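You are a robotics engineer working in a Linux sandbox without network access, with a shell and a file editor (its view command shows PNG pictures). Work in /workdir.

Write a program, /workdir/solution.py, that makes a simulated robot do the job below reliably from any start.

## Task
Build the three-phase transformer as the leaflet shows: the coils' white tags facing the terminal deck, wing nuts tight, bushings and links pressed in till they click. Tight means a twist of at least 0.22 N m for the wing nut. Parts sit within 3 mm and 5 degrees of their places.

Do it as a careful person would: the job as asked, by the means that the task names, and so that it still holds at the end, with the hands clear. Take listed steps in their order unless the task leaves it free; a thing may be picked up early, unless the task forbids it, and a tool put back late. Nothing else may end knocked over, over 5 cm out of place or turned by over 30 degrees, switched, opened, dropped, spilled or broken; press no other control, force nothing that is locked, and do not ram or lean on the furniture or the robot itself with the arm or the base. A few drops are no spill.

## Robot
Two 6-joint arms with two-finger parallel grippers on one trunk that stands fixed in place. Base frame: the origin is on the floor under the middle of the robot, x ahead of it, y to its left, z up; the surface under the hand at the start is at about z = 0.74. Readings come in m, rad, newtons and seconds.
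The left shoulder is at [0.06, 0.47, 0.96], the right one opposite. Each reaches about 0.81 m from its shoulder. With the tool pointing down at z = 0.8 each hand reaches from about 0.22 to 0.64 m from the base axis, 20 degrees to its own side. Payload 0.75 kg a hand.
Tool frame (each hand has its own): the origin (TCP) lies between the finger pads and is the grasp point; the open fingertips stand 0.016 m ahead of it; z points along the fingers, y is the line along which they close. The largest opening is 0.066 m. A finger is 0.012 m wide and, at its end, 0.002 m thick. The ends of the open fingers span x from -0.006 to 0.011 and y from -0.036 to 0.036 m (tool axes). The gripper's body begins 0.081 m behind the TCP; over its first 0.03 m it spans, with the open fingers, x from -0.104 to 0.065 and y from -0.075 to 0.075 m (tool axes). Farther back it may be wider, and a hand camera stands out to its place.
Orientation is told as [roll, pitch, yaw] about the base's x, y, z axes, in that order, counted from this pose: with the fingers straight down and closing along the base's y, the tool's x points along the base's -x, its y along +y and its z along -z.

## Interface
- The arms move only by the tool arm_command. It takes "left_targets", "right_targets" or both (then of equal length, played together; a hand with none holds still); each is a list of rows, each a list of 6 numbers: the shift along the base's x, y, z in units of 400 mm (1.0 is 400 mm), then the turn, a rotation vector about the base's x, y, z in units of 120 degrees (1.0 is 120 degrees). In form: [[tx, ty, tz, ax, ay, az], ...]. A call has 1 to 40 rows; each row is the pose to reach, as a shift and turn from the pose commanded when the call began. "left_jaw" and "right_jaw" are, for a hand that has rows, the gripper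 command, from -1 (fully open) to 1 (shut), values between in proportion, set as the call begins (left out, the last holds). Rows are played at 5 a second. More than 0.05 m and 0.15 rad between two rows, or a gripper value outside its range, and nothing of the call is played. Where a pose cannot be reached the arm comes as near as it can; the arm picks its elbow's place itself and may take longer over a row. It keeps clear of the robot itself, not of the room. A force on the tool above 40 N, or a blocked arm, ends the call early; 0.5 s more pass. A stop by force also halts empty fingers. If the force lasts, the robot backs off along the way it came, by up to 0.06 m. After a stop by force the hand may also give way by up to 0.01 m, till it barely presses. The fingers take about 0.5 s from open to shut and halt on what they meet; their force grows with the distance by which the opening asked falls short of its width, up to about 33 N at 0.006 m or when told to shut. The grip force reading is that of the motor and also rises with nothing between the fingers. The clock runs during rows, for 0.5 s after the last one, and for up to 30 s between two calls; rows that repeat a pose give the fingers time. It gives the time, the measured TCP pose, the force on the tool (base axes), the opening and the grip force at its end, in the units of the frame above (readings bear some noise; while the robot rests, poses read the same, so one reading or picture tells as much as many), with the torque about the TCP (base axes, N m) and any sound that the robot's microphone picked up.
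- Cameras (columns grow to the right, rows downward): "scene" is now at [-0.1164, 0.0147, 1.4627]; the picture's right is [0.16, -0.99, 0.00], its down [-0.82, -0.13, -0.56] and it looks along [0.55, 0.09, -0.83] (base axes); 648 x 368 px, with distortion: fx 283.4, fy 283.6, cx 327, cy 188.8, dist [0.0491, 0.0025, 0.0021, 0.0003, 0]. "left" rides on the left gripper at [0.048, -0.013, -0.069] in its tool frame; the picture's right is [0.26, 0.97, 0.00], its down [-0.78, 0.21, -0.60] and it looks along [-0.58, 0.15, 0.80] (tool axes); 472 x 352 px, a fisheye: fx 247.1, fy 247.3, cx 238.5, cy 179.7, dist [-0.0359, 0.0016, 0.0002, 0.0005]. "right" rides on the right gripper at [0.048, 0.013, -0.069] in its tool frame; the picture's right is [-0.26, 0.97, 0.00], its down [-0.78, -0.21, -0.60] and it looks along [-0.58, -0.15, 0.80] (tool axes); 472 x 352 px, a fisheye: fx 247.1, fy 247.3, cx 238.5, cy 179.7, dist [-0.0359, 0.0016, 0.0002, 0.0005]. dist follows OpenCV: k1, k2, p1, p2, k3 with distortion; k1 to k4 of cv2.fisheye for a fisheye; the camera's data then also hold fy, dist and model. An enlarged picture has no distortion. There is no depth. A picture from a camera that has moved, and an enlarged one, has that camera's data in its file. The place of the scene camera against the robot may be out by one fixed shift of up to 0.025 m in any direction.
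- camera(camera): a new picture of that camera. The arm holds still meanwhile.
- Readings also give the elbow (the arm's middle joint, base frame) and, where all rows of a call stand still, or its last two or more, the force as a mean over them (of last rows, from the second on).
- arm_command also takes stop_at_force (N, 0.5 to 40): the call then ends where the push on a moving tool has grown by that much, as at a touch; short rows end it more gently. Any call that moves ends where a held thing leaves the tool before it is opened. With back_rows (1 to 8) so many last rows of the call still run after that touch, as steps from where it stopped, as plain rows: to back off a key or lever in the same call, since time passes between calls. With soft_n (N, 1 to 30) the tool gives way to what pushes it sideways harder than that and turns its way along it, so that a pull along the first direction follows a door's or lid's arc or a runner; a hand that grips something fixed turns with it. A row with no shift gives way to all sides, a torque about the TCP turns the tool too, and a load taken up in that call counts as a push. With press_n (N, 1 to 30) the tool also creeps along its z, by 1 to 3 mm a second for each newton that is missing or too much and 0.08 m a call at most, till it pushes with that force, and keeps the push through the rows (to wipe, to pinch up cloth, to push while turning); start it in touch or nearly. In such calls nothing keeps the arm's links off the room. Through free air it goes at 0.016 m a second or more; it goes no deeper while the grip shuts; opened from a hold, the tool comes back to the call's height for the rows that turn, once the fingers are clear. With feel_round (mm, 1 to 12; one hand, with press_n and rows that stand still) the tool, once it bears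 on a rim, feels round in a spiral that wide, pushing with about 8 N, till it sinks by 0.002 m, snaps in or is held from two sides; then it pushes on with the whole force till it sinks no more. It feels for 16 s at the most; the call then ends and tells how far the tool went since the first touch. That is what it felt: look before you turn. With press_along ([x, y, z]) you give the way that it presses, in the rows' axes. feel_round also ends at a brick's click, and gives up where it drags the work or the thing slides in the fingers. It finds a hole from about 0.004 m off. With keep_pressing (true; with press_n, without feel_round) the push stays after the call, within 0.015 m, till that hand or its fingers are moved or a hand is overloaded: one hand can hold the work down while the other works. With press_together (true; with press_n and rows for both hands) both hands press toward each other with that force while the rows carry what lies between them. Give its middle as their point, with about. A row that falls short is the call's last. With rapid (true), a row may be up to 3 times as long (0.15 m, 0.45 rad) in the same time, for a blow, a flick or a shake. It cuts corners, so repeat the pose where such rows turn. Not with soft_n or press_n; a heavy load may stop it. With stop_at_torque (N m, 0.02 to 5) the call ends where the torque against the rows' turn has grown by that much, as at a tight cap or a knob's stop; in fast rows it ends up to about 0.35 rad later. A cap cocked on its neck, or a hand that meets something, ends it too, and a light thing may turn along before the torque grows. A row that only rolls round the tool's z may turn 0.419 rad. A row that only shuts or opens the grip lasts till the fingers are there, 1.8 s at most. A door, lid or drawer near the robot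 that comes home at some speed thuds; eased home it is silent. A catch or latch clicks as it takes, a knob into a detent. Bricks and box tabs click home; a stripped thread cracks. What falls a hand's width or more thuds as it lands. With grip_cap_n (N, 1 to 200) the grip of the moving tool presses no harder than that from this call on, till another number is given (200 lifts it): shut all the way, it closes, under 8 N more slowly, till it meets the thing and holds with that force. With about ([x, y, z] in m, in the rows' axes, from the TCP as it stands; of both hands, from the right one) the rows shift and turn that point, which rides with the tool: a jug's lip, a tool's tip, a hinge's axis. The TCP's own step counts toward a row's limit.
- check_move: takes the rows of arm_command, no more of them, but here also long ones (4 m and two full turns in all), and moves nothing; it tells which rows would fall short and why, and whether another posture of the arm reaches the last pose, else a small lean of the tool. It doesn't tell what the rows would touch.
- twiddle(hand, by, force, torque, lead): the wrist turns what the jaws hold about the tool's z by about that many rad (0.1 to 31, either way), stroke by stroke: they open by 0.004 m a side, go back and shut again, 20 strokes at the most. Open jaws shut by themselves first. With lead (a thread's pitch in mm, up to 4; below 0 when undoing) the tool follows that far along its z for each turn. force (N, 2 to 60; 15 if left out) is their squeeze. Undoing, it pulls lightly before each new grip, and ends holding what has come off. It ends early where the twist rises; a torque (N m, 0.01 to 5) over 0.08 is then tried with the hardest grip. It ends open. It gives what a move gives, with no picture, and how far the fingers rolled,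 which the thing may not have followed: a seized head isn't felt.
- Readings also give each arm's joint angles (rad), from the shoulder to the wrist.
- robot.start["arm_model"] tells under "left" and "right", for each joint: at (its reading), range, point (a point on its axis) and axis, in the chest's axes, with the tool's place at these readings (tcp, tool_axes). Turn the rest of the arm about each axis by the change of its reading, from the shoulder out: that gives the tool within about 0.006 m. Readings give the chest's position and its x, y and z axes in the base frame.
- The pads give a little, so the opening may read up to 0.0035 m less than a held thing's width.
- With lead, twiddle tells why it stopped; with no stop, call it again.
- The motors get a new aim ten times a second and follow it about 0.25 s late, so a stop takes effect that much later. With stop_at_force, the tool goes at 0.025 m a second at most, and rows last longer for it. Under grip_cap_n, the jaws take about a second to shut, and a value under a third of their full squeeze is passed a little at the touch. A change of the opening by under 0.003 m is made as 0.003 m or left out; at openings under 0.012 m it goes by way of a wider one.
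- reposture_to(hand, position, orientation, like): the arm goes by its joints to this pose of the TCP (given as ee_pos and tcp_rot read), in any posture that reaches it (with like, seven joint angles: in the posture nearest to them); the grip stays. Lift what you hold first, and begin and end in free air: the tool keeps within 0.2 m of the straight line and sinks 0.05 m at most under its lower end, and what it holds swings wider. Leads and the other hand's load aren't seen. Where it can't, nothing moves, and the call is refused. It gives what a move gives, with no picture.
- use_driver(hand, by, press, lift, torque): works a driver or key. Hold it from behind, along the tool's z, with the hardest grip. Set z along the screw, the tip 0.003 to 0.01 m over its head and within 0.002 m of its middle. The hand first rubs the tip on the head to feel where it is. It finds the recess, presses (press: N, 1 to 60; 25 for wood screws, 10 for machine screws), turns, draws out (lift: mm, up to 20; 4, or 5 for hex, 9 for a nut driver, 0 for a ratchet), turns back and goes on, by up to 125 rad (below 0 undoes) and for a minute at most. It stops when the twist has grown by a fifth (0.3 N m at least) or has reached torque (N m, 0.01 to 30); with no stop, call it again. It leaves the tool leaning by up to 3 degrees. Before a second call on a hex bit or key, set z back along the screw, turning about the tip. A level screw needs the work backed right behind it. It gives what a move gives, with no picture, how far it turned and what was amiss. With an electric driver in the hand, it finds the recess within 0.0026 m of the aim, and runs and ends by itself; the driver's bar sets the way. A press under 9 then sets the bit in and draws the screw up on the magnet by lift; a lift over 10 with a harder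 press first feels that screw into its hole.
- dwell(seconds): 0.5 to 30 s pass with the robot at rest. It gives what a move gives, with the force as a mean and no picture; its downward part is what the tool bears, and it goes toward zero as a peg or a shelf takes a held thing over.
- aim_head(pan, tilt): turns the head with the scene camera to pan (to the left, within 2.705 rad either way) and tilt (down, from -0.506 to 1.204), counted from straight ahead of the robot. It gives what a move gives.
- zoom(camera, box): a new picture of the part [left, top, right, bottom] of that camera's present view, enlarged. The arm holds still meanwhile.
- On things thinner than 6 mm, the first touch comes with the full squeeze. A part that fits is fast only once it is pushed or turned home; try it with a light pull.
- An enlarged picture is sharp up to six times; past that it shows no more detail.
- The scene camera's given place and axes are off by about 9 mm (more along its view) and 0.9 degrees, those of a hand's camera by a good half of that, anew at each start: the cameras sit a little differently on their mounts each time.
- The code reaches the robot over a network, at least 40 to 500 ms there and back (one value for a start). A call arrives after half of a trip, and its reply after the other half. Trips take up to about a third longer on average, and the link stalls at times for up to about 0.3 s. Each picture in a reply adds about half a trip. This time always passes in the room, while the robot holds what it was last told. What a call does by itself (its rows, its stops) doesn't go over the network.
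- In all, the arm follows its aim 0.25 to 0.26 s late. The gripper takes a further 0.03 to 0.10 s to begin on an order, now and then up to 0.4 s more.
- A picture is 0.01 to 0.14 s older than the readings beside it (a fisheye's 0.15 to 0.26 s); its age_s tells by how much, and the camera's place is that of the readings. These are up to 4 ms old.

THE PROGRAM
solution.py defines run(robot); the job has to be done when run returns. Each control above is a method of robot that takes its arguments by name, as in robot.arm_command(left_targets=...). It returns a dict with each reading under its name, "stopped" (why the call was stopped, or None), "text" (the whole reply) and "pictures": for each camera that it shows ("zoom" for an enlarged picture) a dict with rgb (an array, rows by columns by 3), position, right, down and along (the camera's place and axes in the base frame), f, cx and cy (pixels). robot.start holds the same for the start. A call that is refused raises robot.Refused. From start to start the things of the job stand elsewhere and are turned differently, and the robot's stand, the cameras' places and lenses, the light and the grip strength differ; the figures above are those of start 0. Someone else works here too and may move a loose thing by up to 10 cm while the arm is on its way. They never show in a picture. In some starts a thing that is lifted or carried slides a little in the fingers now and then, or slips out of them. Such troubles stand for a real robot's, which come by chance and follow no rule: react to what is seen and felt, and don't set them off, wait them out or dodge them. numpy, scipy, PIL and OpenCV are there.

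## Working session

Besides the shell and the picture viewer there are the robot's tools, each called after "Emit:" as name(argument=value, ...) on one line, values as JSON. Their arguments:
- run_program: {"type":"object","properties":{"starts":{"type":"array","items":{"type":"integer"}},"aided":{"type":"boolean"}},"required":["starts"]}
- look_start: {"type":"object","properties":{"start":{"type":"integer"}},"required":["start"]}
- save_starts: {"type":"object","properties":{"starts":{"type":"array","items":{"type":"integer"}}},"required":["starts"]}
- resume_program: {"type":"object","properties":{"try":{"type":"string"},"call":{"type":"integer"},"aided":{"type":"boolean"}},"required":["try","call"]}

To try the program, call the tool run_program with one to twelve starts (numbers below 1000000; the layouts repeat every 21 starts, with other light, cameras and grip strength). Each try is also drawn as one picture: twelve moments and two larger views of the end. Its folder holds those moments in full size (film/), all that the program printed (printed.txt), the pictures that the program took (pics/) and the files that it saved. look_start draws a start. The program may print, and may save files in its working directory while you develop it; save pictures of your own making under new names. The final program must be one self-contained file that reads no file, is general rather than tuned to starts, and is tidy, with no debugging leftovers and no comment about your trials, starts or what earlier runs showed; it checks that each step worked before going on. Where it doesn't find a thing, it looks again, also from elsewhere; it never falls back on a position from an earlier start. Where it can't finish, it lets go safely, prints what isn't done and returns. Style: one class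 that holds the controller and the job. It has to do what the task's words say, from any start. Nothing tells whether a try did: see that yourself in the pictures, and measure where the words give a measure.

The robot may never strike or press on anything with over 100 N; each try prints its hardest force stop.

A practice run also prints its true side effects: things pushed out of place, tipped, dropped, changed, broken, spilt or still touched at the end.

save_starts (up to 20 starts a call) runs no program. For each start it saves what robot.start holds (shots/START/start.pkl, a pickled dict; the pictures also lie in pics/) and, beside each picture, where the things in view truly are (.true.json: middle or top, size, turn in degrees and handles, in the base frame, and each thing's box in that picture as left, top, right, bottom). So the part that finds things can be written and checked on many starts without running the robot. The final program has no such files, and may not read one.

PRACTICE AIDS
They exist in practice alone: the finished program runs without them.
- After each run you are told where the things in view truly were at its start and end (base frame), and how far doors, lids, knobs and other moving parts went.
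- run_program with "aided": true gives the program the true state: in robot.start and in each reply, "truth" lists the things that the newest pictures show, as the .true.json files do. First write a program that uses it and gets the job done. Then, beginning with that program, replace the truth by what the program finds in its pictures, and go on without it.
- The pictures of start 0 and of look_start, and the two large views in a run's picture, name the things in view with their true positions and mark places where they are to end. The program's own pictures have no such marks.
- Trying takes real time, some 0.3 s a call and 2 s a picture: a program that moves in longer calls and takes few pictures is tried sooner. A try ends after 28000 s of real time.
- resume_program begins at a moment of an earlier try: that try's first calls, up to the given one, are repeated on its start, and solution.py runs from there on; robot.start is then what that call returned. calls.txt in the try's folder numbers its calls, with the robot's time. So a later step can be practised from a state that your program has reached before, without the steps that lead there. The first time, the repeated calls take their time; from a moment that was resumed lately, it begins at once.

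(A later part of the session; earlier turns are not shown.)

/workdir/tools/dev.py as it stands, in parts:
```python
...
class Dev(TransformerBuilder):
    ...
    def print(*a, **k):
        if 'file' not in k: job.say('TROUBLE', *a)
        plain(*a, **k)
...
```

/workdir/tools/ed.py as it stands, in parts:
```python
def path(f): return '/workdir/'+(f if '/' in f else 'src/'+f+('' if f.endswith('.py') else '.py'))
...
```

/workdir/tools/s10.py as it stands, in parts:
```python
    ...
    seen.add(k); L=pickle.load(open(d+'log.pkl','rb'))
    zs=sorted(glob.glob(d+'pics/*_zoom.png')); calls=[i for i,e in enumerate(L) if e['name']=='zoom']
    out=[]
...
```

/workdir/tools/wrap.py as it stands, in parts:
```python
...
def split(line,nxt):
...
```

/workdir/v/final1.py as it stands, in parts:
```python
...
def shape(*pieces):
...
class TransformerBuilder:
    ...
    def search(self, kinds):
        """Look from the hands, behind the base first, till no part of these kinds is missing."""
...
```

```bash
cd /workdir; cat tools/s31.py; cat build.sh; grep -n -i "stroke\|twist" runs/048_start141/say.txt | head -70 | cut -c1-200
```

```text
import glob,re,numpy as np
rows=[];run_max=[];run_med=[]
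for d in sorted(glob.glob('/workdir/runs/039_start*/')+glob.glob('/workdir/runs/044_start*/')+glob.glob('/workdir/runs/033_start*/')):
    L=open(d+'say.txt').read().split('\n'); S=[]; y=None
    for l in L:
        if re.search(r'\]\s+nut (True|False)',l): w=l.split(); y=(int(w[w.index('yaw')+1]),float(w[w.index('z')+1]))
        if 'shut w' in l: wd=float(l.split('shut w')[1].split()[0])
        if '  stroke ' in l: S.append((y,wd,[float(x) for x in re.search(r'twists \[([^\]]*)\]',l).group(1).split()],'tight True' in l))
        if 'INSPECT nut' in l and S:
            run=[t for yy,_,T,_ in S if yy[1]>1.5 for t in T[1:]] or [0]
            hot=[f"y{yy[0]}w{wd:.0f}:{max(T):.2f}{'T' if t else ''}" for yy,wd,T,t in S if max(T)>0.3]
            rows.append(f"{d.split('start')[-1][:-1]} n{len(S)} run {np.median(run):.2f}/{max(run):.2f} {' '.join(hot)} >y{y[0]}"); S=[]
for i in range(0,len(rows),2): print(' | '.join(rows[i:i+2]))
#!/bin/bash
# build.sh [experiment file]  -> solution.py (dev build if an experiment is given)
cd /workdir
P=""; for f in head kin shapes vision models consts grips finding control survey planning handling raking mounting job; do [ -f src/$f.py ] && P="$P src/$f.py"; done
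python - $1 $P <<'F'
import sys
a=sys.argv[1:]; exp=a.pop(0) if not a[0].startswith('src/') else None
out=''
for f in a:
    t=open(f).read().strip('\n')
    out+=('' if not out else '\n\n' if t.startswith('    ') or f.endswith(('kin.py','consts.py')) else '\n\n\n')+t
out+='\n'+(open('tools/dev.py').read()+'\n\n'+open('exp/common.py').read()+'\n\n'+open(exp).read() if exp else '\n\ndef run(robot):\n    TransformerBuilder(robot).build()\n')
compile(out,'solution.py','exec'); open('solution.py','w').write(out)
F
450:[664 v189 1277s]     stroke 84 tight False twists [-0.02  0.03  0.06] calls 4 dz 0.2
454:[671 v190 1290s]     stroke 84 tight False twists [-0.11  0.05  0.12] calls 4 dz 1.0
462:[683 v192 1307s]     stroke 84 tight False twists [0.16 0.01 0.1 ] calls 4 dz 0.4
466:[690 v193 1320s]     stroke 84 tight False twists [0.14 0.04 0.1 ] calls 4 dz -1.3
472:[699 v194 1334s]     stroke 84 tight False twists [-0.03  0.05  0.1 ] calls 4 dz -1.4
477:[707 v195 1348s]     stroke 84 tight False twists [0.1  0.04 0.02] calls 4 dz 4.4
481:[714 v196 1360s]     stroke 84 tight False twists [0.06 0.02 0.09] calls 4 dz -2.4
486:[721 v197 1370s]     stroke 42 tight False twists [-0.08  0.12] calls 3 dz -0.5
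491:[729 v198 1383s]     stroke 84 tight False twists [0.17 0.03 0.08] calls 4 dz -2.9
495:[736 v199 1396s]     stroke 84 tight False twists [-0.13  0.02  0.13] calls 4 dz -2.1
500:[744 v200 1409s]     stroke 84 tight False twists [0.11 0.02 0.1 ] calls 4 dz -4.6
506:[753 v201 1424s]     stroke 84 tight False twists [-0.01  0.07  0.08] calls 4 dz -1.6
510:[760 v202 1437s]     stroke 84 tight False twists [-0.16  0.04  0.1 ] calls 4 dz 0.1
514:[767 v203 1450s]     stroke 84 tight False twists [-0.07  0.05  0.09] calls 4 dz -0.9
519:[775 v204 1464s]     stroke 84 tight False twists [0.1  0.08 0.09] calls 4 dz 2.5
525:[784 v205 1479s]     stroke 84 tight False twists [-0.01  0.08  0.1 ] calls 4 dz -0.5
534:[802 v207 1502s]     stroke 84 tight False twists [-0.12  0.16  0.17  0.08 -0.03  0.1   0.07] calls 9 dz -1.6
539:[815 v208 1520s]     stroke 84 tight False twists [-0.03  0.04  0.11  0.08  0.02 -0.05  0.1 ] calls 9 dz -1.1
543:[824 v209 1531s]     stroke 42 tight False twists [-0.03  0.07  0.09  0.08] calls 6 dz -1.1
547:[836 v210 1548s]     stroke 84 tight False twists [-0.1   0.13  0.02  0.08  0.07  0.05] calls 9 dz 0.3
551:[848 v211 1566s]     stroke 84 tight False twists [-0.06  0.12  0.    0.02  0.1   0.08] calls 9 dz -2.6
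557:[862 v212 1585s]     stroke 84 tight False twists [-0.02  0.17  0.09  0.03 -0.    0.04  0.11] calls 9 dz -0.0
565:[879 v214 1607s]     stroke 84 tight False twists [-0.06  0.1   0.04  0.02  0.06  0.09] calls 9 dz 0.1
572:[893 v215 1628s]     stroke 84 tight False twists [ 0.11  0.09  0.13 -0.05 -0.11  0.08  0.06 -0.04] calls 9 dz 7.2
576:[905 v216 1644s]     stroke 84 tight False twists [-0.11  0.11  0.14  0.1   0.04  0.09  0.05] calls 9 dz 0.7
580:[917 v217 1660s]     stroke 84 tight False twists [0.14 0.15 0.16 0.06 0.09 0.08 0.13] calls 9 dz 3.1
584:[929 v218 1677s]     stroke 84 tight False twists [-0.14  0.17  0.09  0.02  0.06  0.07  0.1 ] calls 9 dz -0.6
588:[935 v219 1687s]     stroke 84 tight True twists [0.12 0.66] calls 3 dz -1.3
644:[1028 v258 1849s]     stroke 144 tight False twists [0.13 0.09 0.01 0.07] calls 6 dz -0.8
649:[1038 v259 1868s]     stroke 144 tight False twists [0.   0.1  0.06 0.05] calls 6 dz -2.7
655:[1049 v260 1889s]     stroke 144 tight False twists [ 0.16  0.09  0.03 -0.  ] calls 6 dz 0.7
661:[1060 v261 1909s]     stroke 144 tight False twists [0.13 0.12 0.03 0.11 0.09] calls 6 dz -3.8
665:[1069 v262 1928s]     stroke 144 tight False twists [0.08 0.04 0.07 0.01] calls 6 dz 0.0
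670:[1079 v263 1946s]     stroke 144 tight False twists [-0.04  0.07  0.06  0.  ] calls 6 dz 0.5
674:[1096 v264 1971s]     stroke 144 tight False twists [-0.03  0.15  0.14  0.09  0.07  0.05  0.03  0.02  0.08] calls 14 dz 2.3
678:[1113 v265 1996s]     stroke 144 tight False twists [0.01 0.09 0.11 0.1  0.07 0.02 0.06 0.05] calls 14 dz 0.3
682:[1130 v266 2022s]     stroke 144 tight False twists [-0.05  0.11  0.08  0.12  0.09  0.02  0.04  0.03  0.07  0.01] calls 14 dz 0.1
688:[1150 v267 2050s]     stroke 144 tight False twists [-0.01  0.17  0.11  0.13  0.08  0.05  0.03 -0.03  0.    0.07  0.09  0.14  0.15] calls 15 dz -1.6
694:[1169 v268 2077s]     stroke 144 tight False twists [ 0.05  0.13  0.06  0.08 -0.    0.04  0.03  0.09] calls 14 dz -0.0
698:[1181 v269 2095s]     stroke 144 tight True twists [0.04 0.12 0.09 0.1  0.27 0.34 0.43 0.53] calls 9 dz 3.2
```

```bash
cd /workdir; cat tools/sm.py; python - <<'E'
import cv2,numpy as np
ims=[]
for n in (601,610,617,624,634,642,655,659):
    im=cv2.imread(f'runs/049_start185/pics/{n}_zoom.png')
    if im is None: print(n,'none'); continue
    im=cv2.resize(im,(320,300)); cv2.putText(im,str(n),(5,20),0,0.7,(0,0,255),2); ims.append(im)
while len(ims)%4: ims.append(ims[-1]*0)
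cv2.imwrite('v/n185.png',np.vstack([np.hstack(ims[i:i+4]) for i in range(0,len(ims),4)]))
E
ls runs/049_start185/pics | grep png | sort -n | awk -F_ '$1>560 && $1<700' | tr '\n' ' '; cat tools/dev.py exp/common.py exp/full.py
```

```text
import pickle,cv2,numpy as np
def mont(ims,cols,out,labels=None,sc=1):
    ims=[np.ascontiguousarray(i[:,:,::-1]) for i in ims]
    if sc!=1: ims=[cv2.resize(i,None,fx=sc,fy=sc,interpolation=cv2.INTER_AREA if sc<1 else cv2.INTER_CUBIC) for i in ims]
    h=max(i.shape[0] for i in ims); w=max(i.shape[1] for i in ims); rows=(len(ims)+cols-1)//cols
    M=np.zeros((rows*h,cols*w,3),np.uint8)
    for k,i in enumerate(ims):
        if labels: cv2.putText(i,str(labels[k]),(3,12),0,0.45,(0,255,255),1)
        M[k//cols*h:k//cols*h+i.shape[0],k%cols*w:k%cols*w+i.shape[1]]=i
    cv2.imwrite(out,M)
601 none
610 none
624 none
634 none
642 none
655 none
659 none
561_zoom.png 569_zoom.png 576_zoom.png 583_zoom.png 590_zoom.png 599_zoom.png 608_zoom.png 617_zoom.png 626_zoom.png 633_zoom.png 638_zoom.png 644_zoom.png 652_zoom.png 661_zoom.png 668_zoom.png 675_zoom.png 685_zoom.png 694_zoom.png 

# ================================================================ DEV ONLY
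import pickle, time, os
np.set_printoptions(suppress=True, linewidth=200, precision=2)


_refine = refine


def refine(views, body, *a, **k):
    r = _refine(views, body, *a, **k)
    for v in views:
        if hasattr(v, 'fits') and len(v.fits) < 80:
            v.fits.append(([n for n, b in SHAPES.items() if b is body] + ['base' if body is BASE else 'x'])[0:1] + [r.where, r.score, r.support])
    return r


class Dev(TransformerBuilder):
    def __init__(s, robot):
        s.out = open('say.txt', 'w'); s.n = 0; s.log = []; s.views = []; s.last = robot.start; s.t0 = time.time()
        if 'left_ee_pos' in robot.start: super().__init__(robot)
        else: s.robot, s.troubles, s.last = robot, (RuntimeError, robot.Refused), dict(time=0)

    def call(s, name, **k):
        r = super().call(name, **k); s.n += 1
        if 'left_ee_pos' in r: s.last = r
        if 'truth' in r: s.truth = r['truth']
        extra = [l for l in r['text'].split('\n') if not l.startswith(('left', 'right', 'time', 'chest', 'head', 'stops so far')) and name not in ('zoom', 'camera')]
        if extra or r.get('stopped'): s.say('   robot:', name, extra, r.get('stopped') or '')
        s.log.append(dict(n=s.n, name=name, args=k, motors=[a.motors for a in s.arms], reply={a: b for a, b in r.items() if a not in ('pictures', 'text', 'truth')}))
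        return r

    def say(s, *a): print(f"[{s.n} v{len(s.views) - 1} {s.last['time']:.0f}s]", *a, flush=True, file=s.out)

    def glide(s, arm, goal, *a, **k):
        ok = super().glide(arm, goal, *a, **k); m = offset(s.tool(arm), goal, goal[:3, 3]) * 1000
        s.say('     glide', ok, 'err', m[:3].round(1), m[3:].round(), 'F', arm.force.round(), 'w', round(arm.opening * 1000, 1)); return ok

    def travel(s, *a, **k):
        ok = super().travel(*a, **k)
        if not ok: s.say('  travel failed')
        return ok

    def sight_part(s, arm, part, *a):
        r = super().sight_part(arm, part, *a); m = offset(r.where, part.where, middle_of(part))
        s.say('   part', part.kind, f'{r.score:.2f}/{r.count}', (m[:3] * 1000).round(1), np.degrees(m[3:]).round(1)); return r

    def sight_load(s, arm, *a):
        g = arm.grip; ok = super().sight_load(arm, *a); m = offset(arm.grip, g, apply(g, SHAPES[arm.held.kind].middle))
        s.say('   load', ok, round(max(f[2] for f in s.views[-1]['fits']), 2), len(s.views[-1]['fits']), (m[:3] * 1000).round(1), np.degrees(m[3:]).round(1)); return ok

    def sight_seat(s, arm, place):
        b = super().sight_seat(arm, place); f = s.views[-1]['fits'][-1]; m = offset(f[1], s.base, apply(s.base @ place.where, (0, 0, place.mouth)))
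        s.say('   seat', f'{f[2]:.2f}/{f[3]:.0f}', (m[:3] * 1000).round(1), np.degrees(m[3:]).round(1)); return b

    def press(s, arm, goal, forces, *a, **k):
        s.say('    press from', round(s.height(arm, goal) * 1000, 1)); s.ref = goal
        w = super().press(arm, goal, forces, *a, **k); s.say('    press', w, 'to', round(s.height(arm, goal) * 1000, 1)); return w

    def follow(s, arm, path, press=0.0, **k):
        r = super().follow(arm, path, press=press, **k)
        if getattr(s, 'raking', None):
            goal = chain(arm.hand, path[-1])[0]; tip = apply(goal @ arm.grip, RAKE_TIP); m = offset(s.tool(arm), goal, tip) * 1000
            s.say('       rake', (apply(inverse(s.base), tip) * 1000).round(), 'err', m[:3].round(1), m[3:].round(), 'F', arm.force.round(), 'w', round(arm.opening * 1000, 1))
            if len(path) in (2, 3) and s.n % 2: s.peek(tip, 0.08); s.hand_view(arm, tip + 0.05 * CUBE)
        if press > 0.9 and k.get('rest') or len(path) == 3 and k.get('rest') == 0 and k.get('touching') and hasattr(s, 'ref') and s.n % 4 == 0:
            m = offset(s.tool(arm), s.ref, s.ref[:3, 3]) * 1000; s.say('       push', press, m[:3].round(1), m[3:].round(), 'F', arm.force.round(), 'w', round(arm.opening * 1000, 1))
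        return r

    def rake(s, m):
        s.checkpoint(); s.say('  RAKE', m.part.kind, f'{m.cost:.1f}', (middle_of(m.part) * 1000).round(), desc(m.take), desc(m.take @ m.hold), (m.stroke * 1000).round()); s.raking = m
        try: super().rake(m)
        finally: s.raking = None

    def lower(s, arm):
        s.say('TROUBLE lower'); super().lower(arm)

    def put_away(s, arm):
        s.say('  put away, strength', round(arm.strength, 1)); super().put_away(arm)

    def carry_out(s, m, place=None):
        s.checkpoint()
        if m.stroke is not None:
            s.say('MOVE', m.part.kind, m.arm.hand, 'slide', m.way, f'{m.cost:.1f}', (middle_of(m.part) * 1000).round(), desc(m.take), (m.stroke * 1000).round(), f'w{m.width*1000:.0f}'); s.ref = m.take
            return super().carry_out(m, place)
        s.say('MOVE', m.part.kind, m.arm.hand, 'rough' if m.grip is None else f'seat d{m.release.gap*1000:.0f} L{m.release.lean}' if m.release else 'relay', f'{m.cost:.1f}', (middle_of(m.part) * 1000).round(), desc(m.take), desc(m.put), (m.end[:3, 3] * 1000).round(), f'w{m.width*1000:.0f} a{m.aside*1000:.0f} M{strain(solve_arm(m.arm.hand, m.take), WEIGHTS.get(m.part.kind, 0)):.1f}/{m.arm.strength:.1f}')
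        return super().carry_out(m, place)

    def set_jaws(s, arm, opening):
        super().set_jaws(arm, opening)
        if opening == 0: s.say('     shut w', round(arm.opening * 1000, 1), 'g', s.last[arm.hand + '_gripper_force'], 'T', arm.torque)

    def best_stroke(s, *a):
        s.checkpoint('nut on'); r = super().best_stroke(*a); s.say('   sweep', r[0].hand, round(np.degrees(r[1][0] - r[1][-1])), [desc(r[2][i]) for i in (0, len(r[2]) // 2, -1)]); return r

    def sight_nut(s, arm, nut, pivot):
        ok = super().sight_nut(arm, nut, pivot); s.say('    nut', ok, round(max(f[2] for f in s.views[-1]['fits']), 2), 'yaw', round(np.degrees(np.arctan2(nut.where[1, 0], nut.where[0, 0]))) % 180, 'z', round((nut.where[2, 3] - 0.873) * 1000, 1), s.true_of('nut', middle_of(nut))); return ok

    def stroke(s, arm, tools, pivot, low, wanted):
        n = s.n; s.twists = []; r = super().stroke(arm, tools, pivot, low, wanted)
        s.say('    stroke', len(tools) * 6 - 6, 'tight', r[0] > wanted - 0.03, 'twists', np.array(list(dict.fromkeys(np.round(s.twists, 2)))), 'calls', s.n - n, 'dz', round(s.height(arm, tools[0]) * 1000, 1)); return r

    def twist(s, *a):
        t = super().twist(*a); s.twists.append(t); return t

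    def true_of(s, kind, near):
        T = [t for t in getattr(s, 'truth', []) if dict(green='green outer', yellow='yellow outer', red='red outer').get(kind, kind) in t['name'] and np.linalg.norm(np.array(t['centre']) - near) < 0.03]
        return [('TRUE', [round(c * 1000) for c in t['centre']], t['yaw'], t.get('tilt')) for t in T]

    def inspect(s, place, part=None):
        ok = super().inspect(place, part); home = s.base @ place.where; p = [p for p in s.parts if p.perch is place]
        m = offset(p[-1].where, home, middle_of(p[-1])) if p else np.zeros(6)
        s.say('INSPECT', place.kind, ok, round(max(f[2] for f in s.views[-1]['fits']), 2), (m[:3] * 1000).round(1), np.degrees(m[3:]).round(1), s.true_of(place.kind, apply(home, SHAPES[place.kind].middle))); return ok

    def look_round(s, arm, part):
        s.say('TROUBLE look round', part.kind); super().look_round(arm, part)

    def survey(s):
        super().survey(); s.say('SURVEY missing', [k for k in KIT if s.missing(k)])

    def search(s, kinds):
        n = len(s.views); super().search(kinds)
        if len(s.views) > n: s.say('SEARCH', len(s.views) - n, 'missing', [k for k in KIT if s.missing(k)])

    def recover(s, place):
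        s.tries = getattr(s, 'tries', 0) + 1; super().recover(place)
        if s.tries > 6: raise RuntimeError('dev: enough tries')

    def fill(s, place):
        s.tries = 0
        super().fill(place)

    def peek(s, point, r=0.06): return s.scene_view(np.asarray(point) + r * CUBE)

    def keep(s, view, camera):
        s.views.append(dict(n=s.n, camera=camera, rgb=cv2.imencode('.png', (np.clip(view.rgb, 0, 1) * 255).astype(np.uint8))[1], where=view.where, f=view.f, centre=view.centre,
                            base=s.base, tools=[s.tool(a) for a in s.arms], openings=[a.opening for a in s.arms], held=[(a.held.kind, a.grip) if a.held else None for a in s.arms],
                            parts=[dict(kind=p.kind, where=p.where) for p in s.parts]))
        view.fits = s.views[-1]['fits'] = []
        return view

    def scene_view(s, *a, **k): return s.keep(super().scene_view(*a, **k), 'scene')

    def hand_view(s, arm, *a, **k): return s.keep(super().hand_view(arm, *a, **k), arm.hand)

    def checkpoint(s, label=''):
        state = {k: v for k, v in vars(s).items() if k not in ('robot', 'troubles', 'log', 'views', 'last', 'out', 'n', 'truth') and not callable(v)}
        pickle.dump(state, open(f'ckpt_{s.n}.pkl', 'wb')); label and s.say('checkpoint', label)

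    def restore(s, path):
        vars(s).update(pickle.load(open('/workdir/runs/' + path, 'rb'))); s.reserved = []; s.shunned = []; s.t0 = time.time()
        if 'left_ee_pos' in s.robot.start: s.take_readings(s.robot.start)

    def finish(s):
        pickle.dump(s.log, open('log.pkl', 'wb')); pickle.dump(s.views, open('views.pkl', 'wb')); s.say('real', round(time.time() - s.t0))


def run(robot):
    global print
    import builtins
    job = Dev(robot); plain = builtins.print

    def print(*a, **k):
        if 'file' not in k: job.say('TROUBLE', *a)
        plain(*a, **k)
    try:
        experiment(job)
    except Exception:
        import traceback; job.say('CRASH', traceback.format_exc()[-700:]); raise
    finally:
        job.finish()


def desc(T): return f'h{np.degrees(np.arctan2(T[1,2],T[0,2])):.0f}t{np.degrees(np.arccos(-T[2,2])):.0f}'+('F' if T[2,0]>0 else '')
def go_on(s, kinds=KIT):
    for place in s.open_seats(kinds): s.fill(place)
    for arm in s.arms: s.park(arm)


def pick_up(s, cases):
    """cases: (run, call, job); the one whose logged picture at that call matches robot.start is restored and run"""
    pic = s.robot.start['pictures']['zoom']; best = []
    for run, call, job in cases:
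        if run.split('_')[1] != os.getcwd().split('_')[1]: continue
        v = [v for v in pickle.load(open(f'/workdir/runs/{run}/views.pkl', 'rb')) if v['n'] == call][0]
        best.append((np.abs(np.array(v['centre']) - (pic['cx'], pic['cy'])).sum(), run, call, job))
    _, run, call, job = min(best, key=lambda b: b[0]); s.restore(f'{run}/ckpt_{call}.pkl'); s.say('RESUMED', run, call); job()
def experiment(s):
    s.build()[ WARN:0@0.009] global loadsave.cpp:275 findDecoder imread_('runs/049_start185/pics/601_zoom.png'): can't open/read file: check file path/integrity
[ WARN:0@0.010] global loadsave.cpp:275 findDecoder imread_('runs/049_start185/pics/610_zoom.png'): can't open/read file: check file path/integrity
[ WARN:0@0.017] global loadsave.cpp:275 findDecoder imread_('runs/049_start185/pics/624_zoom.png'): can't open/read file: check file path/integrity
[ WARN:0@0.017] global loadsave.cpp:275 findDecoder imread_('runs/049_start185/pics/634_zoom.png'): can't open/read file: check file path/integrity
[ WARN:0@0.017] global loadsave.cpp:275 findDecoder imread_('runs/049_start185/pics/642_zoom.png'): can't open/read file: check file path/integrity
[ WARN:0@0.017] global loadsave.cpp:275 findDecoder imread_('runs/049_start185/pics/655_zoom.png'): can't open/read file: check file path/integrity
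[ WARN:0@0.017] global loadsave.cpp:275 findDecoder imread_('runs/049_start185/pics/659_zoom.png'): can't open/read file: check file path/integrity
```

View /workdir/v/n185.png

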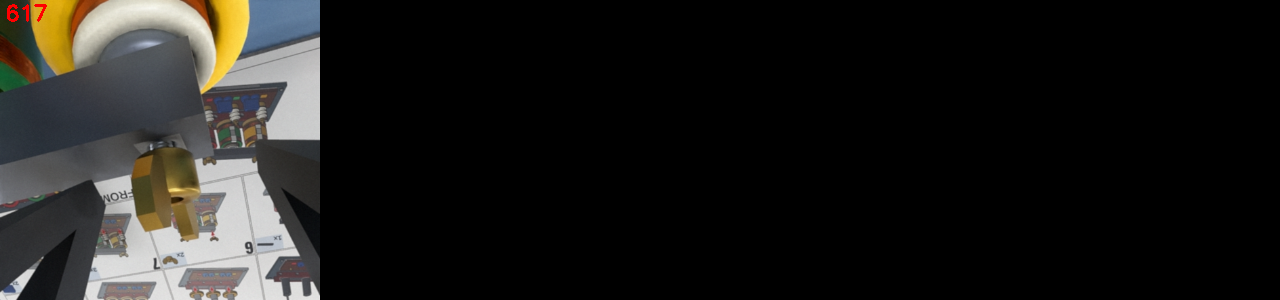

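```bash
cd /workdir; cat > tools/pc.py <<'E'
import sys,glob,cv2,numpy as np,os
run=sys.argv[1]; a,b=int(sys.argv[2]),int(sys.argv[3]); W=int(sys.argv[4]) if len(sys.argv)>4 else 320
d=f'/workdir/runs/{run}/'
calls=[int(l.split()[0]) for l in open(d+'calls.txt') if 'zoom' in l]
pics=sorted(glob.glob(d+'pics/*_zoom.png'),key=lambda f:int(os.path.basename(f).split('_')[0]))
print(len(calls),len(pics))
ims=[]
for c,f in zip(calls,pics):
    if a<=c<=b:
        im=cv2.imread(f); s=W/max(im.shape[:2]); im=cv2.resize(im,None,fx=s,fy=s,interpolation=cv2.INTER_AREA)
        M=np.zeros((W,W,3),np.uint8); M[:im.shape[0],:im.shape[1]]=im[:W,:W]; cv2.putText(M,str(c),(5,20),0,0.7,(0,0,255),2); ims.append(M)
n=max(1280//W,1)
while len(ims)%n: ims.append(ims[-1]*0)
cv2.imwrite('/workdir/v/pc.png',np.vstack([np.hstack(ims[i:i+n]) for i in range(0,len(ims),n)]))
E
python tools/pc.py 049_start185 600 660
```

```text
248 248
```

View /workdir/v/pc.png

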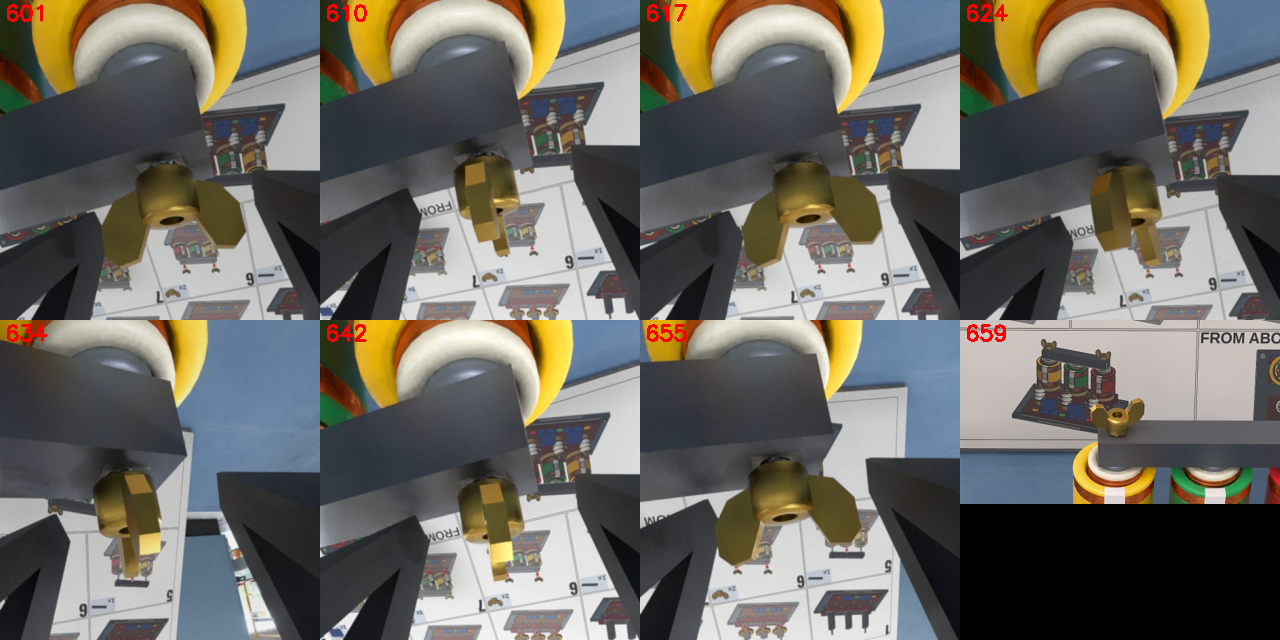

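```bash
cd /workdir; cat > tools/s47.py <<'E'
import glob,re,numpy as np
for d in sorted(glob.glob('/workdir/runs/04[468]_start*/')):
    try: L=open(d+'say.txt').read().split('\n')
    except: continue
    S=[];N=[];sw=''
    for l in L:
        if re.search(r'\]\s+nut (True|False)',l): w=l.split(); N.append((int(w[w.index('yaw')+1]),float(w[w.index('z')+1])))
        if ' sweep ' in l: sw=l.split('sweep')[1].replace("'","")
        if '  stroke ' in l: S.append(([float(x) for x in re.search(r'twists \[([^\]]*)\]',l).group(1).split()],'tight True' in l,float(l.split('dz')[1])))
        if 'INSPECT nut' in l and S:
            print(d.split('start')[-1][:-1],sw[:34],'n',len(S),'z',[n[1] for n in N[-5:]],'yaw',[n[0] for n in N[-3:]],'T',[round(max(s[0]),2) for s in S[-3:]],'dz',S[-1][2],'insp',re.search(r'\[\s*\S+\s+\S+\s+(\S+?)\s*\]',l.split('INSPECT')[1]).group(1)); S=[];N=[]
E
python tools/s47.py | cut -c1-170
```

```text
117  left 132 [h29t45, h-37t45, h-103t n 14 z [1.7, 1.3, 1.0, 0.7, 0.2] yaw [62, 103, 133] T [0.16, 0.15, 0.56] dz 0.1 insp 0.1
117  right 108 [h94t45, h40t45, h-14t4 n 2 z [10.7, 10.7, 10.7] yaw [136, 136, 136] T [0.26, 0.11] dz 0.8 insp 0.
119  right 84 [h84t50, h42t50, h-0t50] n 29 z [0.2, 0.0, -0.2, -0.2, -0.3] yaw [179, 107, 101] T [0.12, 0.44, 0.57] dz 2.2 insp -0.4
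119  right 144 [h104t30, h32t30, h-40t n 13 z [1.9, 1.8, 1.2, 0.6, 0.5] yaw [165, 165, 86] T [0.17, 0.17, 0.48] dz 0.0 insp -0.5
120  right 84 [h84t50, h42t50, h0t50] n 31 z [0.8, 0.7, 0.4, 0.4, -0.3] yaw [175, 100, 98] T [0.14, 0.38, 0.46] dz 3.1 insp -0.2
120  right 144 [h105t30, h33t30, h-39t n 13 z [1.3, 0.3, 0.3, -0.0, -0.8] yaw [167, 163, 85] T [0.1, 0.12, 0.52] dz 1.2 insp 0.2
121  left 96 [h7t45, h-41t45, h-89t45] n 29 z [0.4, 0.5, 0.5, 0.3, 0.5] yaw [113, 140, 114] T [0.41, 0.01, 0.42] dz -0.2 insp -0.
121  right 132 [h102t40, h36t40, h-30t n 15 z [1.4, 1.2, 0.4, 0.2, -0.2] yaw [149, 169, 34] T [0.11, 0.11, 0.53] dz -0.7 insp 0.1
122  right 84 [h84t45, h42t45, h-0t45] n 28 z [0.7, 0.5, 0.3, 0.0, 0.0] yaw [11, 160, 92] T [0.13, 0.12, 0.51] dz -1.2 insp -0.3
122  right 144 [h104t30, h32t30, h-40t n 12 z [1.5, 0.8, 0.4, -0.3, -0.6] yaw [160, 140, 0] T [0.1, 0.1, 0.51] dz 0.5 insp -0.4
123  right 84 [h84t45, h42t45, h-0t45] n 27 z [1.1, 0.7, 0.7, 0.2, 0.1] yaw [81, 172, 106] T [0.1, 0.12, 0.54] dz -0.5 insp -0.2
123  right 144 [h104t30, h32t30, h-40t n 13 z [1.2, 0.8, 0.4, -0.4, -0.1] yaw [164, 64, 15] T [0.12, 0.09, 0.54] dz 1.7 insp -0.1
124  left 96 [h8t45, h-40t45, h-88t45] n 29 z [-1.5, -0.8, -0.6, -1.4, -0.7] yaw [143, 101, 92] T [0.22, 0.25, 0.51] dz 0.4 insp -0.5
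124  right 132 [h102t45, h36t45, h-30t n 14 z [0.9, 0.6, -0.1, -0.3, -0.6] yaw [170, 171, 161] T [0.15, 0.38, 0.61] dz 1.0 insp 0.3
125  right 84 [h84t45, h42t45, h0t45] n 28 z [0.7, 0.5, 0.1, 0.1, 0.2] yaw [17, 162, 106] T [0.11, 0.11, 0.5] dz -1.7 insp 0.1
132  left 120 [h24t40, h-36t40, h-96t4 n 19 z [0.1, -0.3, -0.4, -0.8, -0.8] yaw [107, 164, 155] T [0.14, 0.36, 0.51] dz -0.8 insp -0.4
132  right 96 [h87t45, h39t45, h-9t45] n 22 z [0.6, 0.4, -0.0, 0.0, -0.3] yaw [2, 101, 99] T [0.12, 0.43, 0.56] dz 0.7 insp -0.3
137  left 132 [h30t45, h-36t45, h-102t n 15 z [0.3, 0.2, -0.3, -0.8, -1.2] yaw [87, 95, 111] T [0.15, 0.14, 0.54] dz -0.6 insp 0.
137  right 108 [h94t50, h40t50, h-14t5 n 34 z [0.0, -0.0, 0.1, 0.0, 0.0] yaw [7, 7, 0] T [0.41, 0.34, 0.47] dz 1.0 insp -0.2
126  right 96 [h90t50, h42t50, h-6t50] n 25 z [0.5, 0.0, -0.2, -0.3, 0.1] yaw [157, 157, 106] T [0.17, 0.13, 0.46] dz -2.4 insp -0.2
126  right 156 [h110t30, h32t30, h-46t n 12 z [1.7, 1.4, 0.9, 0.1, -0.1] yaw [160, 160, 6] T [0.16, 0.13, 0.45] dz 0.6 insp -0.3
128  left 156 [h49t30, h-29t30, h-107t n 13 z [2.1, 1.5, 1.1, 0.4, 0.6] yaw [97, 98, 177] T [0.09, 0.12, 0.51] dz 1.2 insp -0.2
128  left 108 [h15t50, h-39t50, h-93t5 n 19 z [0.7, 0.4, -0.1, -0.3, -0.4] yaw [176, 73, 19] T [0.17, 0.14, 0.58] dz -0.1 insp -0.
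129  right 84 [h78t50, h36t50, h-6t50] n 27 z [-0.4, -0.5, -0.9, -0.8, -0.9] yaw [13, 157, 97] T [0.12, 0.14, 0.56] dz -1.1 insp -0.1
129  right 132 [h92t40, h26t40, h-40t4 n 12 z [1.3, 0.8, 0.3, -0.2, -0.6] yaw [164, 161, 0] T [0.13, 0.14, 0.51] dz -2.1 insp -0.2
131  left 108 [h14t45, h-40t45, h-94t4 n 18 z [0.9, 0.5, -0.0, -0.3, -0.6] yaw [0, 76, 120] T [0.11, 0.11, 0.48] dz -0.7 insp -0.2
131  right 132 [h103t45, h37t45, h-29t n 12 z [1.3, 0.9, 0.5, -0.2, -0.5] yaw [168, 171, 178] T [0.13, 0.16, 0.47] dz -1.4 insp -0.2
133  right 96 [h90t50, h42t50, h-6t50] n 21 z [0.9, 0.7, 0.5, 0.0, -0.2] yaw [15, 159, 22] T [0.11, 0.13, 0.46] dz -0.3 insp -0.2
133  right 144 [h104t30, h32t30, h-40t n 13 z [1.7, 1.4, 0.8, 0.3, -0.4] yaw [156, 160, 7] T [0.08, 0.1, 0.49] dz -0.7 insp -0.2
134  left 120 [h23t35, h-37t35, h-97t3 n 18 z [2.1, 1.6, 1.3, 1.2, 1.0] yaw [170, 70, 111] T [0.13, 0.12, 0.47] dz -6.2 insp -0.
134  right 108 [h94t45, h40t45, h-14t4 n 19 z [2.1, 1.5, 1.2, 1.1, 1.2] yaw [12, 109, 103] T [0.14, 0.29, 0.47] dz -0.1 insp -0.
135  left 120 [h23t40, h-37t40, h-97t4 n 18 z [1.3, 1.0, 0.5, 0.2, 0.2] yaw [162, 69, 22] T [0.14, 0.13, 0.58] dz 0.8 insp -0.1
135  right 108 [h94t50, h40t50, h-14t5 n 19 z [1.1, 0.6, 0.3, 0.1, -0.2] yaw [12, 109, 98] T [0.18, 0.33, 0.57] dz 0.6 insp -0.2
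136  right 84 [h84t50, h42t50, h-0t50] n 28 z [0.4, 0.4, 0.1, -0.2, -0.3] yaw [75, 170, 103] T [0.15, 0.15, 0.49] dz 1.1 insp -0.5
136  right 144 [h104t30, h32t30, h-40t n 12 z [1.3, 0.9, 0.2, -0.4, -0.5] yaw [167, 169, 177] T [0.1, 0.11, 0.61] dz 0.4 insp -0.5
138  left 132 [h29t45, h-37t45, h-103t n 14 z [0.6, 0.5, 0.1, -0.0, -0.2] yaw [65, 65, 116] T [0.07, 0.13, 0.47] dz -2.0 insp 0.1
138  right 108 [h94t45, h40t45, h-14t4 n 18 z [0.5, 0.2, 0.1, -0.4, -0.6] yaw [67, 152, 98] T [0.12, 0.11, 0.51] dz 3.7 insp 0.1
139  left 120 [h23t35, h-37t35, h-97t3 n 18 z [0.2, 0.0, -0.5, -0.8, -1.3] yaw [157, 67, 137] T [0.14, 0.09, 0.51] dz -3.2 insp -0.4
139  right 108 [h94t50, h40t50, h-14t5 n 19 z [-0.2, -0.2, -0.7, -0.8, -0.7] yaw [78, 2, 170] T [0.16, 0.29, 0.49] dz 1.5 insp -0.5
140  right 84 [h84t50, h42t50, h-0t50] n 31 z [-0.2, -0.1, -0.5, -0.5, -0.5] yaw [171, 105, 100] T [0.13, 0.49, 0.47] dz -1.5 insp -0.4
140  right 144 [h104t30, h32t30, h-40t n 13 z [2.1, 1.7, -0.8, 0.7, 0.2] yaw [162, 168, 81] T [0.11, 0.12, 0.6] dz -1.3 insp -0.3
141  right 84 [h84t45, h42t45, h0t45] n 28 z [0.6, 0.6, 0.4, 0.4, -0.4] yaw [11, 156, 101] T [0.16, 0.17, 0.66] dz -1.3 insp -0.3
141  right 144 [h104t30, h32t30, h-40t n 12 z [1.3, 0.6, 0.1, -0.4, -1.1] yaw [166, 169, 69] T [0.17, 0.13, 0.53] dz 3.2 insp -0.2
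143  right 84 [h84t45, h42t45, h-0t45] n 27 z [0.7, 0.3, 0.5, -0.1, -0.1] yaw [82, 177, 112] T [0.14, 0.13, 0.5] dz 3.2 insp -0.3
143  right 144 [h104t30, h32t30, h-40t n 14 z [0.7, 0.3, 0.3, -0.8, -1.4] yaw [156, 166, 133] T [0.07, 0.1, 0.64] dz 1.0 insp -0.2
144  right 84 [h84t45, h42t45, h-0t45] n 29 z [0.6, 0.7, 0.4, -0.1, 0.1] yaw [22, 163, 108] T [0.11, 0.07, 0.48] dz -1.9 insp -0.2
144  right 144 [h104t30, h32t30, h-40t n 12 z [1.5, 1.0, 0.5, 0.0, -0.5] yaw [169, 167, 168] T [0.1, 0.15, 0.43] dz 1.2 insp 0.3
145  left 96 [h8t45, h-40t45, h-88t45] n 22 z [0.7, 0.1, -0.5, -0.5, -0.7] yaw [109, 14, 116] T [0.12, 0.13, 0.46] dz 1.5 insp -0.1
145  right 132 [h102t45, h36t45, h-30t n 13 z [1.2, 0.8, 0.3, 0.0, 0.0] yaw [172, 168, 158] T [0.15, 0.28, 0.53] dz 0.1 insp 0.6
151  left 72 [h-2t55, h-38t55, h-74t55 n 36 z [1.7, 1.6, 1.0, 0.8, 0.8] yaw [86, 10, 142] T [0.12, 0.12, 0.59] dz 1.6 insp -0.2
151  right 96 [h81t45, h33t45, h-15t45 n 26 z [1.0, 0.7, 0.5, 0.5, 0.4] yaw [11, 152, 85] T [0.14, 0.12, 0.51] dz -2.2 insp 0.1
153  left 120 [h24t45, h-36t45, h-96t4 n 18 z [0.1, 0.3, 0.2, -0.1, -0.3] yaw [168, 68, 32] T [0.19, 0.15, 0.45] dz 0.4 insp 0.1
153  right 96 [h87t45, h39t45, h-9t45] n 24 z [0.3, 0.2, 0.0, -0.3, -0.5] yaw [74, 173, 92] T [0.16, 0.13, 0.52] dz 0.2 insp -0.3
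158  left 132 [h30t45, h-36t45, h-102t n 15 z [0.7, 0.3, -0.2, -0.6, -0.3] yaw [104, 113, 112] T [0.17, 0.54, 0.5] dz -0.4 insp 0.1
172  left 72 [h-2t55, h-38t55, h-74t55 n 37 z [0.8, 0.4, 0.6, 0.3, 0.3] yaw [93, 25, 13] T [0.16, 0.35, 0.61] dz -2.1 insp 0.5
172  right 96 [h81t45, h33t45, h-15t45 n 25 z [1.0, 0.7, 0.5, 0.6, 0.7] yaw [9, 155, 96] T [0.09, 0.11, 0.46] dz -1.1 insp -0.
179  left 132 [h30t45, h-36t45, h-102t n 14 z [-0.1, 1.4, -0.3, -1.1, -1.3] yaw [103, 98, 112] T [0.19, 0.12, 0.54] dz -3.6 insp -0.
179  right 108 [h94t50, h40t50, h-14t5 n 20 z [1.0, 0.8, 0.2, 0.1, -0.3] yaw [74, 6, 175] T [0.15, 0.26, 0.46] dz 0.8 insp -0.1
```

View /workdir/runs/049_start184/film.png

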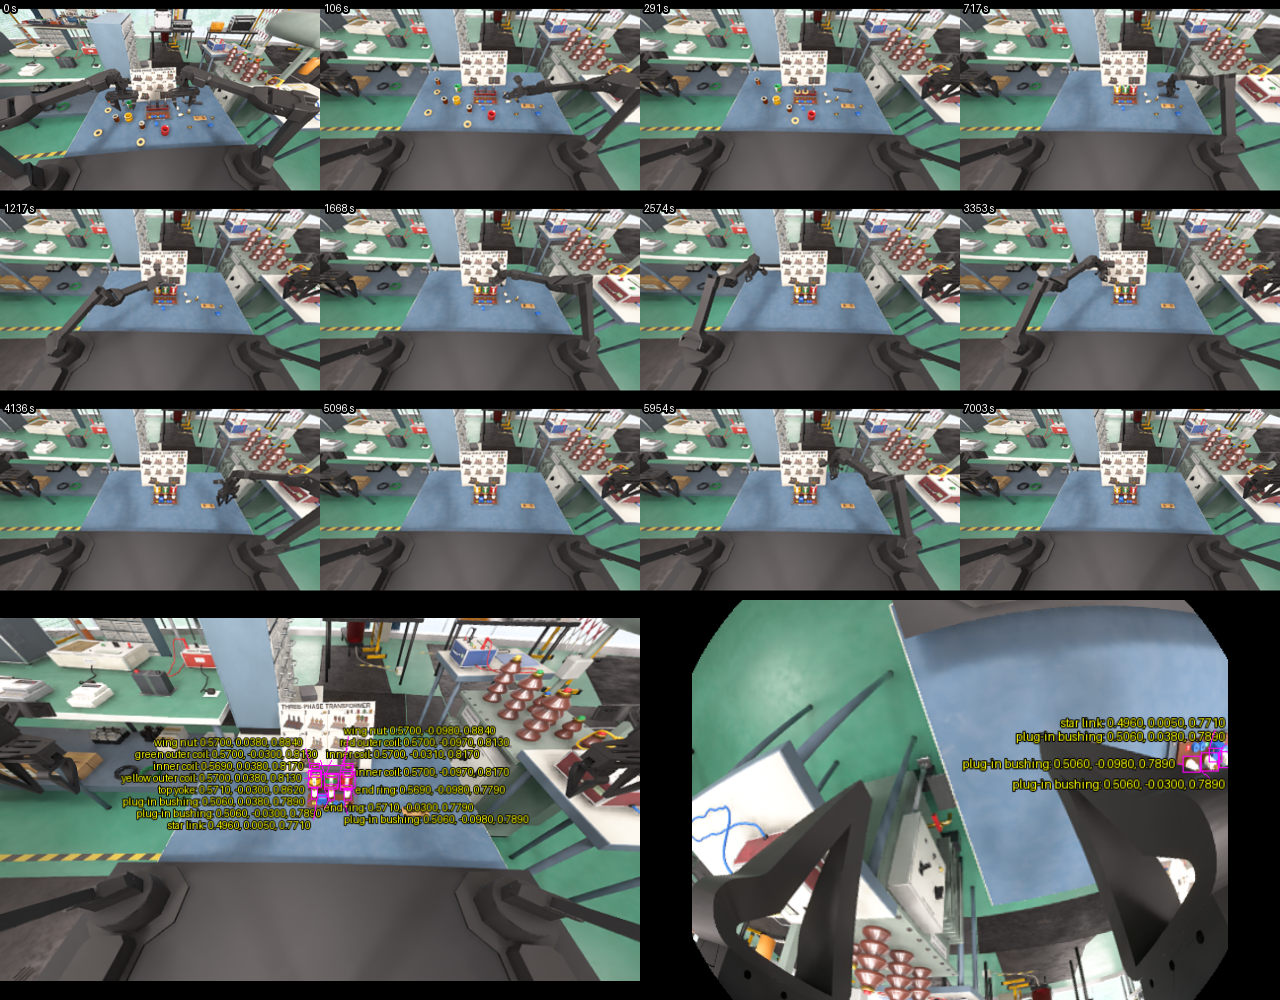

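```bash
cd /workdir; grep -il "crack" runs/*/say.txt | head; awk '{d=$2-p; p=$2; printf "%s:%.1f%s ", $1,d,substr($4,1,1)} END{print ""}' runs/049_start184/calls.txt | tr ' ' '\n' | awk -F: '$1>1130 && $1<1420' | tr '\n' ' ' | fold -w 220
```

```text
1131:0.9a 1132:1.0a 1133:1.4a 1134:1.2a 1135:1.1a 1136:0.2z 1137:0.6z 1138:3.8a 1139:1.3a 1140:2.1a 1141:1.2a 1142:1.3a 1143:8.8a 1144:2.7a 1145:0.2z 1146:0.3z 1147:0.2z 1148:0.3z 1149:0.3z 1150:0.3z 1151:0.3z 1152:0.2z 
1153:15.5a 1154:9.0a 1155:0.1z 1156:14.7a 1157:1.3a 1158:8.3a 1159:0.2z 1160:20.7a 1161:1.1a 1162:8.5a 1163:0.2z 1164:14.6a 1165:4.4a 1166:0.2z 1167:13.9a 1168:5.0a 1169:0.2z 1170:13.5a 1171:4.7a 1172:0.2z 1173:15.7a 117
4:1.1a 1175:7.6a 1176:0.2z 1177:13.3a 1178:4.2a 1179:0.2z 1180:13.8a 1181:5.0a 1182:0.1z 1183:13.6a 1184:4.6a 1185:0.3z 1186:16.1a 1187:1.3a 1188:4.0a 1189:0.2z 1190:2.0a 1191:0.2z 1192:1.8a 1193:1.3a 1194:1.9a 1195:0.2z
 1196:6.8a 1197:0.2z 1198:1.7a 1199:1.8a 1200:1.3a 1201:2.0a 1202:0.2z 1203:1.5a 1204:7.8a 1205:0.2z 1206:2.0a 1207:0.1z 1208:1.8a 1209:1.3a 1210:1.9a 1211:0.2z 1212:7.4a 1213:1.3a 1214:0.2z 1215:0.5z 1216:1.3a 1217:1.1a
 1218:1.1a 1219:1.6a 1220:1.2a 1221:0.9a 1222:0.9a 1223:1.5a 1224:1.3a 1225:1.3a 1226:1.3a 1227:1.4a 1228:1.3a 1229:1.2a 1230:1.3a 1231:1.0a 1232:0.9a 1233:1.3a 1234:2.1a 1235:8.9a 1236:1.7a 1237:0.1z 1238:0.4z 1239:0.2z
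 1240:0.3z 1241:0.3z 1242:0.3z 1243:0.3z 1244:0.3z 1245:0.2z 1246:15.3a 1247:8.8a 1248:0.1z 1249:15.0a 1250:1.1a 1251:8.5a 1252:0.1z 1253:15.7a 1254:1.1a 1255:8.3a 1256:0.1z 1257:9.4a 1258:4.3a 1259:0.2z 1260:14.0a 1261:
5.3a 1262:0.1z 1263:13.9a 1264:4.9a 1265:0.2z 1266:16.6a 1267:1.1a 1268:8.0a 1269:0.2z 1270:13.8a 1271:4.4a 1272:0.2z 1273:14.0a 1274:5.0a 1275:0.2z 1276:13.9a 1277:5.1a 1278:0.1z 1279:14.2a 1280:2.1a 1281:3.4a 1282:0.2z
 1283:0.3z 1284:0.2z 1285:0.3z 1286:0.3z 1287:0.3z 1288:0.3z 1289:0.2z 1290:0.3z 1291:15.1a 1292:8.7a 1293:0.2z 1294:15.7a 1295:1.1a 1296:8.8a 1297:0.2z 1298:15.7a 1299:1.2a 1300:8.2a 1301:0.2z 1302:12.9a 1303:6.6a 1304:
0.2z 1305:13.0a 1306:5.2a 1307:0.2z 1308:14.4a 1309:5.2a 1310:0.2z 1311:17.0a 1312:1.1a 1313:7.6a 1314:0.2z 1315:14.1a 1316:4.3a 1317:0.2z 1318:13.3a 1319:5.2a 1320:0.2z 1321:13.5a 1322:4.9a 1323:0.1z 1324:16.2a 1325:0.2
z 1326:0.3z 1327:0.3z 1328:0.3z 1329:0.3z 1330:0.3z 1331:0.2z 1332:0.3z 1333:15.2a 1334:8.4a 1335:0.4z 1336:16.5a 1337:1.1a 1338:8.4a 1339:0.2z 1340:14.8a 1341:1.1a 1342:8.2a 1343:0.2z 1344:14.1a 1345:6.0a 1346:0.1z 1347
:13.8a 1348:5.8a 1349:0.2z 1350:14.2a 1351:6.8a 1352:0.1z 1353:17.3a 1354:1.1a 1355:7.3a 1356:0.2z 1357:12.5a 1358:5.0a 1359:0.2z 1360:12.0a 1361:4.5a 1362:0.2z 1363:14.3a 1364:5.1a 1365:0.2z 1366:13.9a 1367:2.1a 1368:3.
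9a 1369:0.2z 1370:0.3z 1371:0.3z 1372:0.2z 1373:0.4z 1374:0.2z 1375:0.3z 1376:0.3z 1377:0.2z 1378:14.9a 1379:8.8a 1380:0.2z 1381:17.0a 1382:1.1a 1383:8.6a 1384:0.2z 1385:14.3a 1386:1.1a 1387:8.1a 1388:0.2z 1389:14.0a 139
0:4.8a 1391:0.2z 1392:13.6a 1393:5.4a 1394:0.2z 1395:13.5a 1396:4.4a 1397:0.2z 1398:17.2a 1399:1.1a 1400:7.9a 1401:0.1z 1402:14.3a 1403:4.4a 1404:0.2z 1405:14.4a 1406:4.9a 1407:0.2z 1408:13.4a 1409:4.3a 1410:0.2z 1411:15
.0a 1412:0.1z 1413:0.3z 1414:0.3z 1415:0.3z 1416:0.2z 1417:0.3z 1418:0.3z 1419:0.3z 
```

```bash
cd /workdir; awk '{d=$2-p; p=$2; printf "%s:%.1f%s ", $1,d,substr($4,1,1)} END{print ""}' runs/049_start184/calls.txt | tr ' ' '\n' | awk -F: '$1>1075 && $1<1146' | tr '\n' ' ' | fold -w 220; python tools/pc.py 049_start184 1095 1145
```

```text
1076:1.1a 1077:1.1a 1078:1.5a 1079:1.3a 1080:1.3a 1081:0.9a 1082:0.9a 1083:1.3a 1084:0.2z 1085:0.6z 1086:1.5a 1087:1.3a 1088:1.3a 1089:1.3a 1090:0.9a 1091:0.9a 1092:1.3a 1093:0.2z 1094:0.4z 1095:1.4a 1096:1.1a 1097:1.2a 
1098:1.4a 1099:1.4a 1100:1.3a 1101:0.9a 1102:0.9a 1103:1.3a 1104:0.1z 1105:0.4z 1106:1.5a 1107:1.3a 1108:1.3a 1109:1.3a 1110:0.9a 1111:0.9a 1112:1.3a 1113:0.2z 1114:0.5z 1115:1.5a 1116:1.1a 1117:1.3a 1118:1.3a 1119:1.3a 
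1120:1.3a 1121:0.9a 1122:0.9a 1123:1.3a 1124:1.3a 1125:1.3a 1126:1.3a 1127:1.3a 1128:1.3a 1129:1.3a 1130:1.0a 1131:0.9a 1132:1.0a 1133:1.4a 1134:1.2a 1135:1.1a 1136:0.2z 1137:0.6z 1138:3.8a 1139:1.3a 1140:2.1a 1141:1.2a 
1142:1.3a 1143:8.8a 1144:2.7a 1145:0.2z 613 613
```

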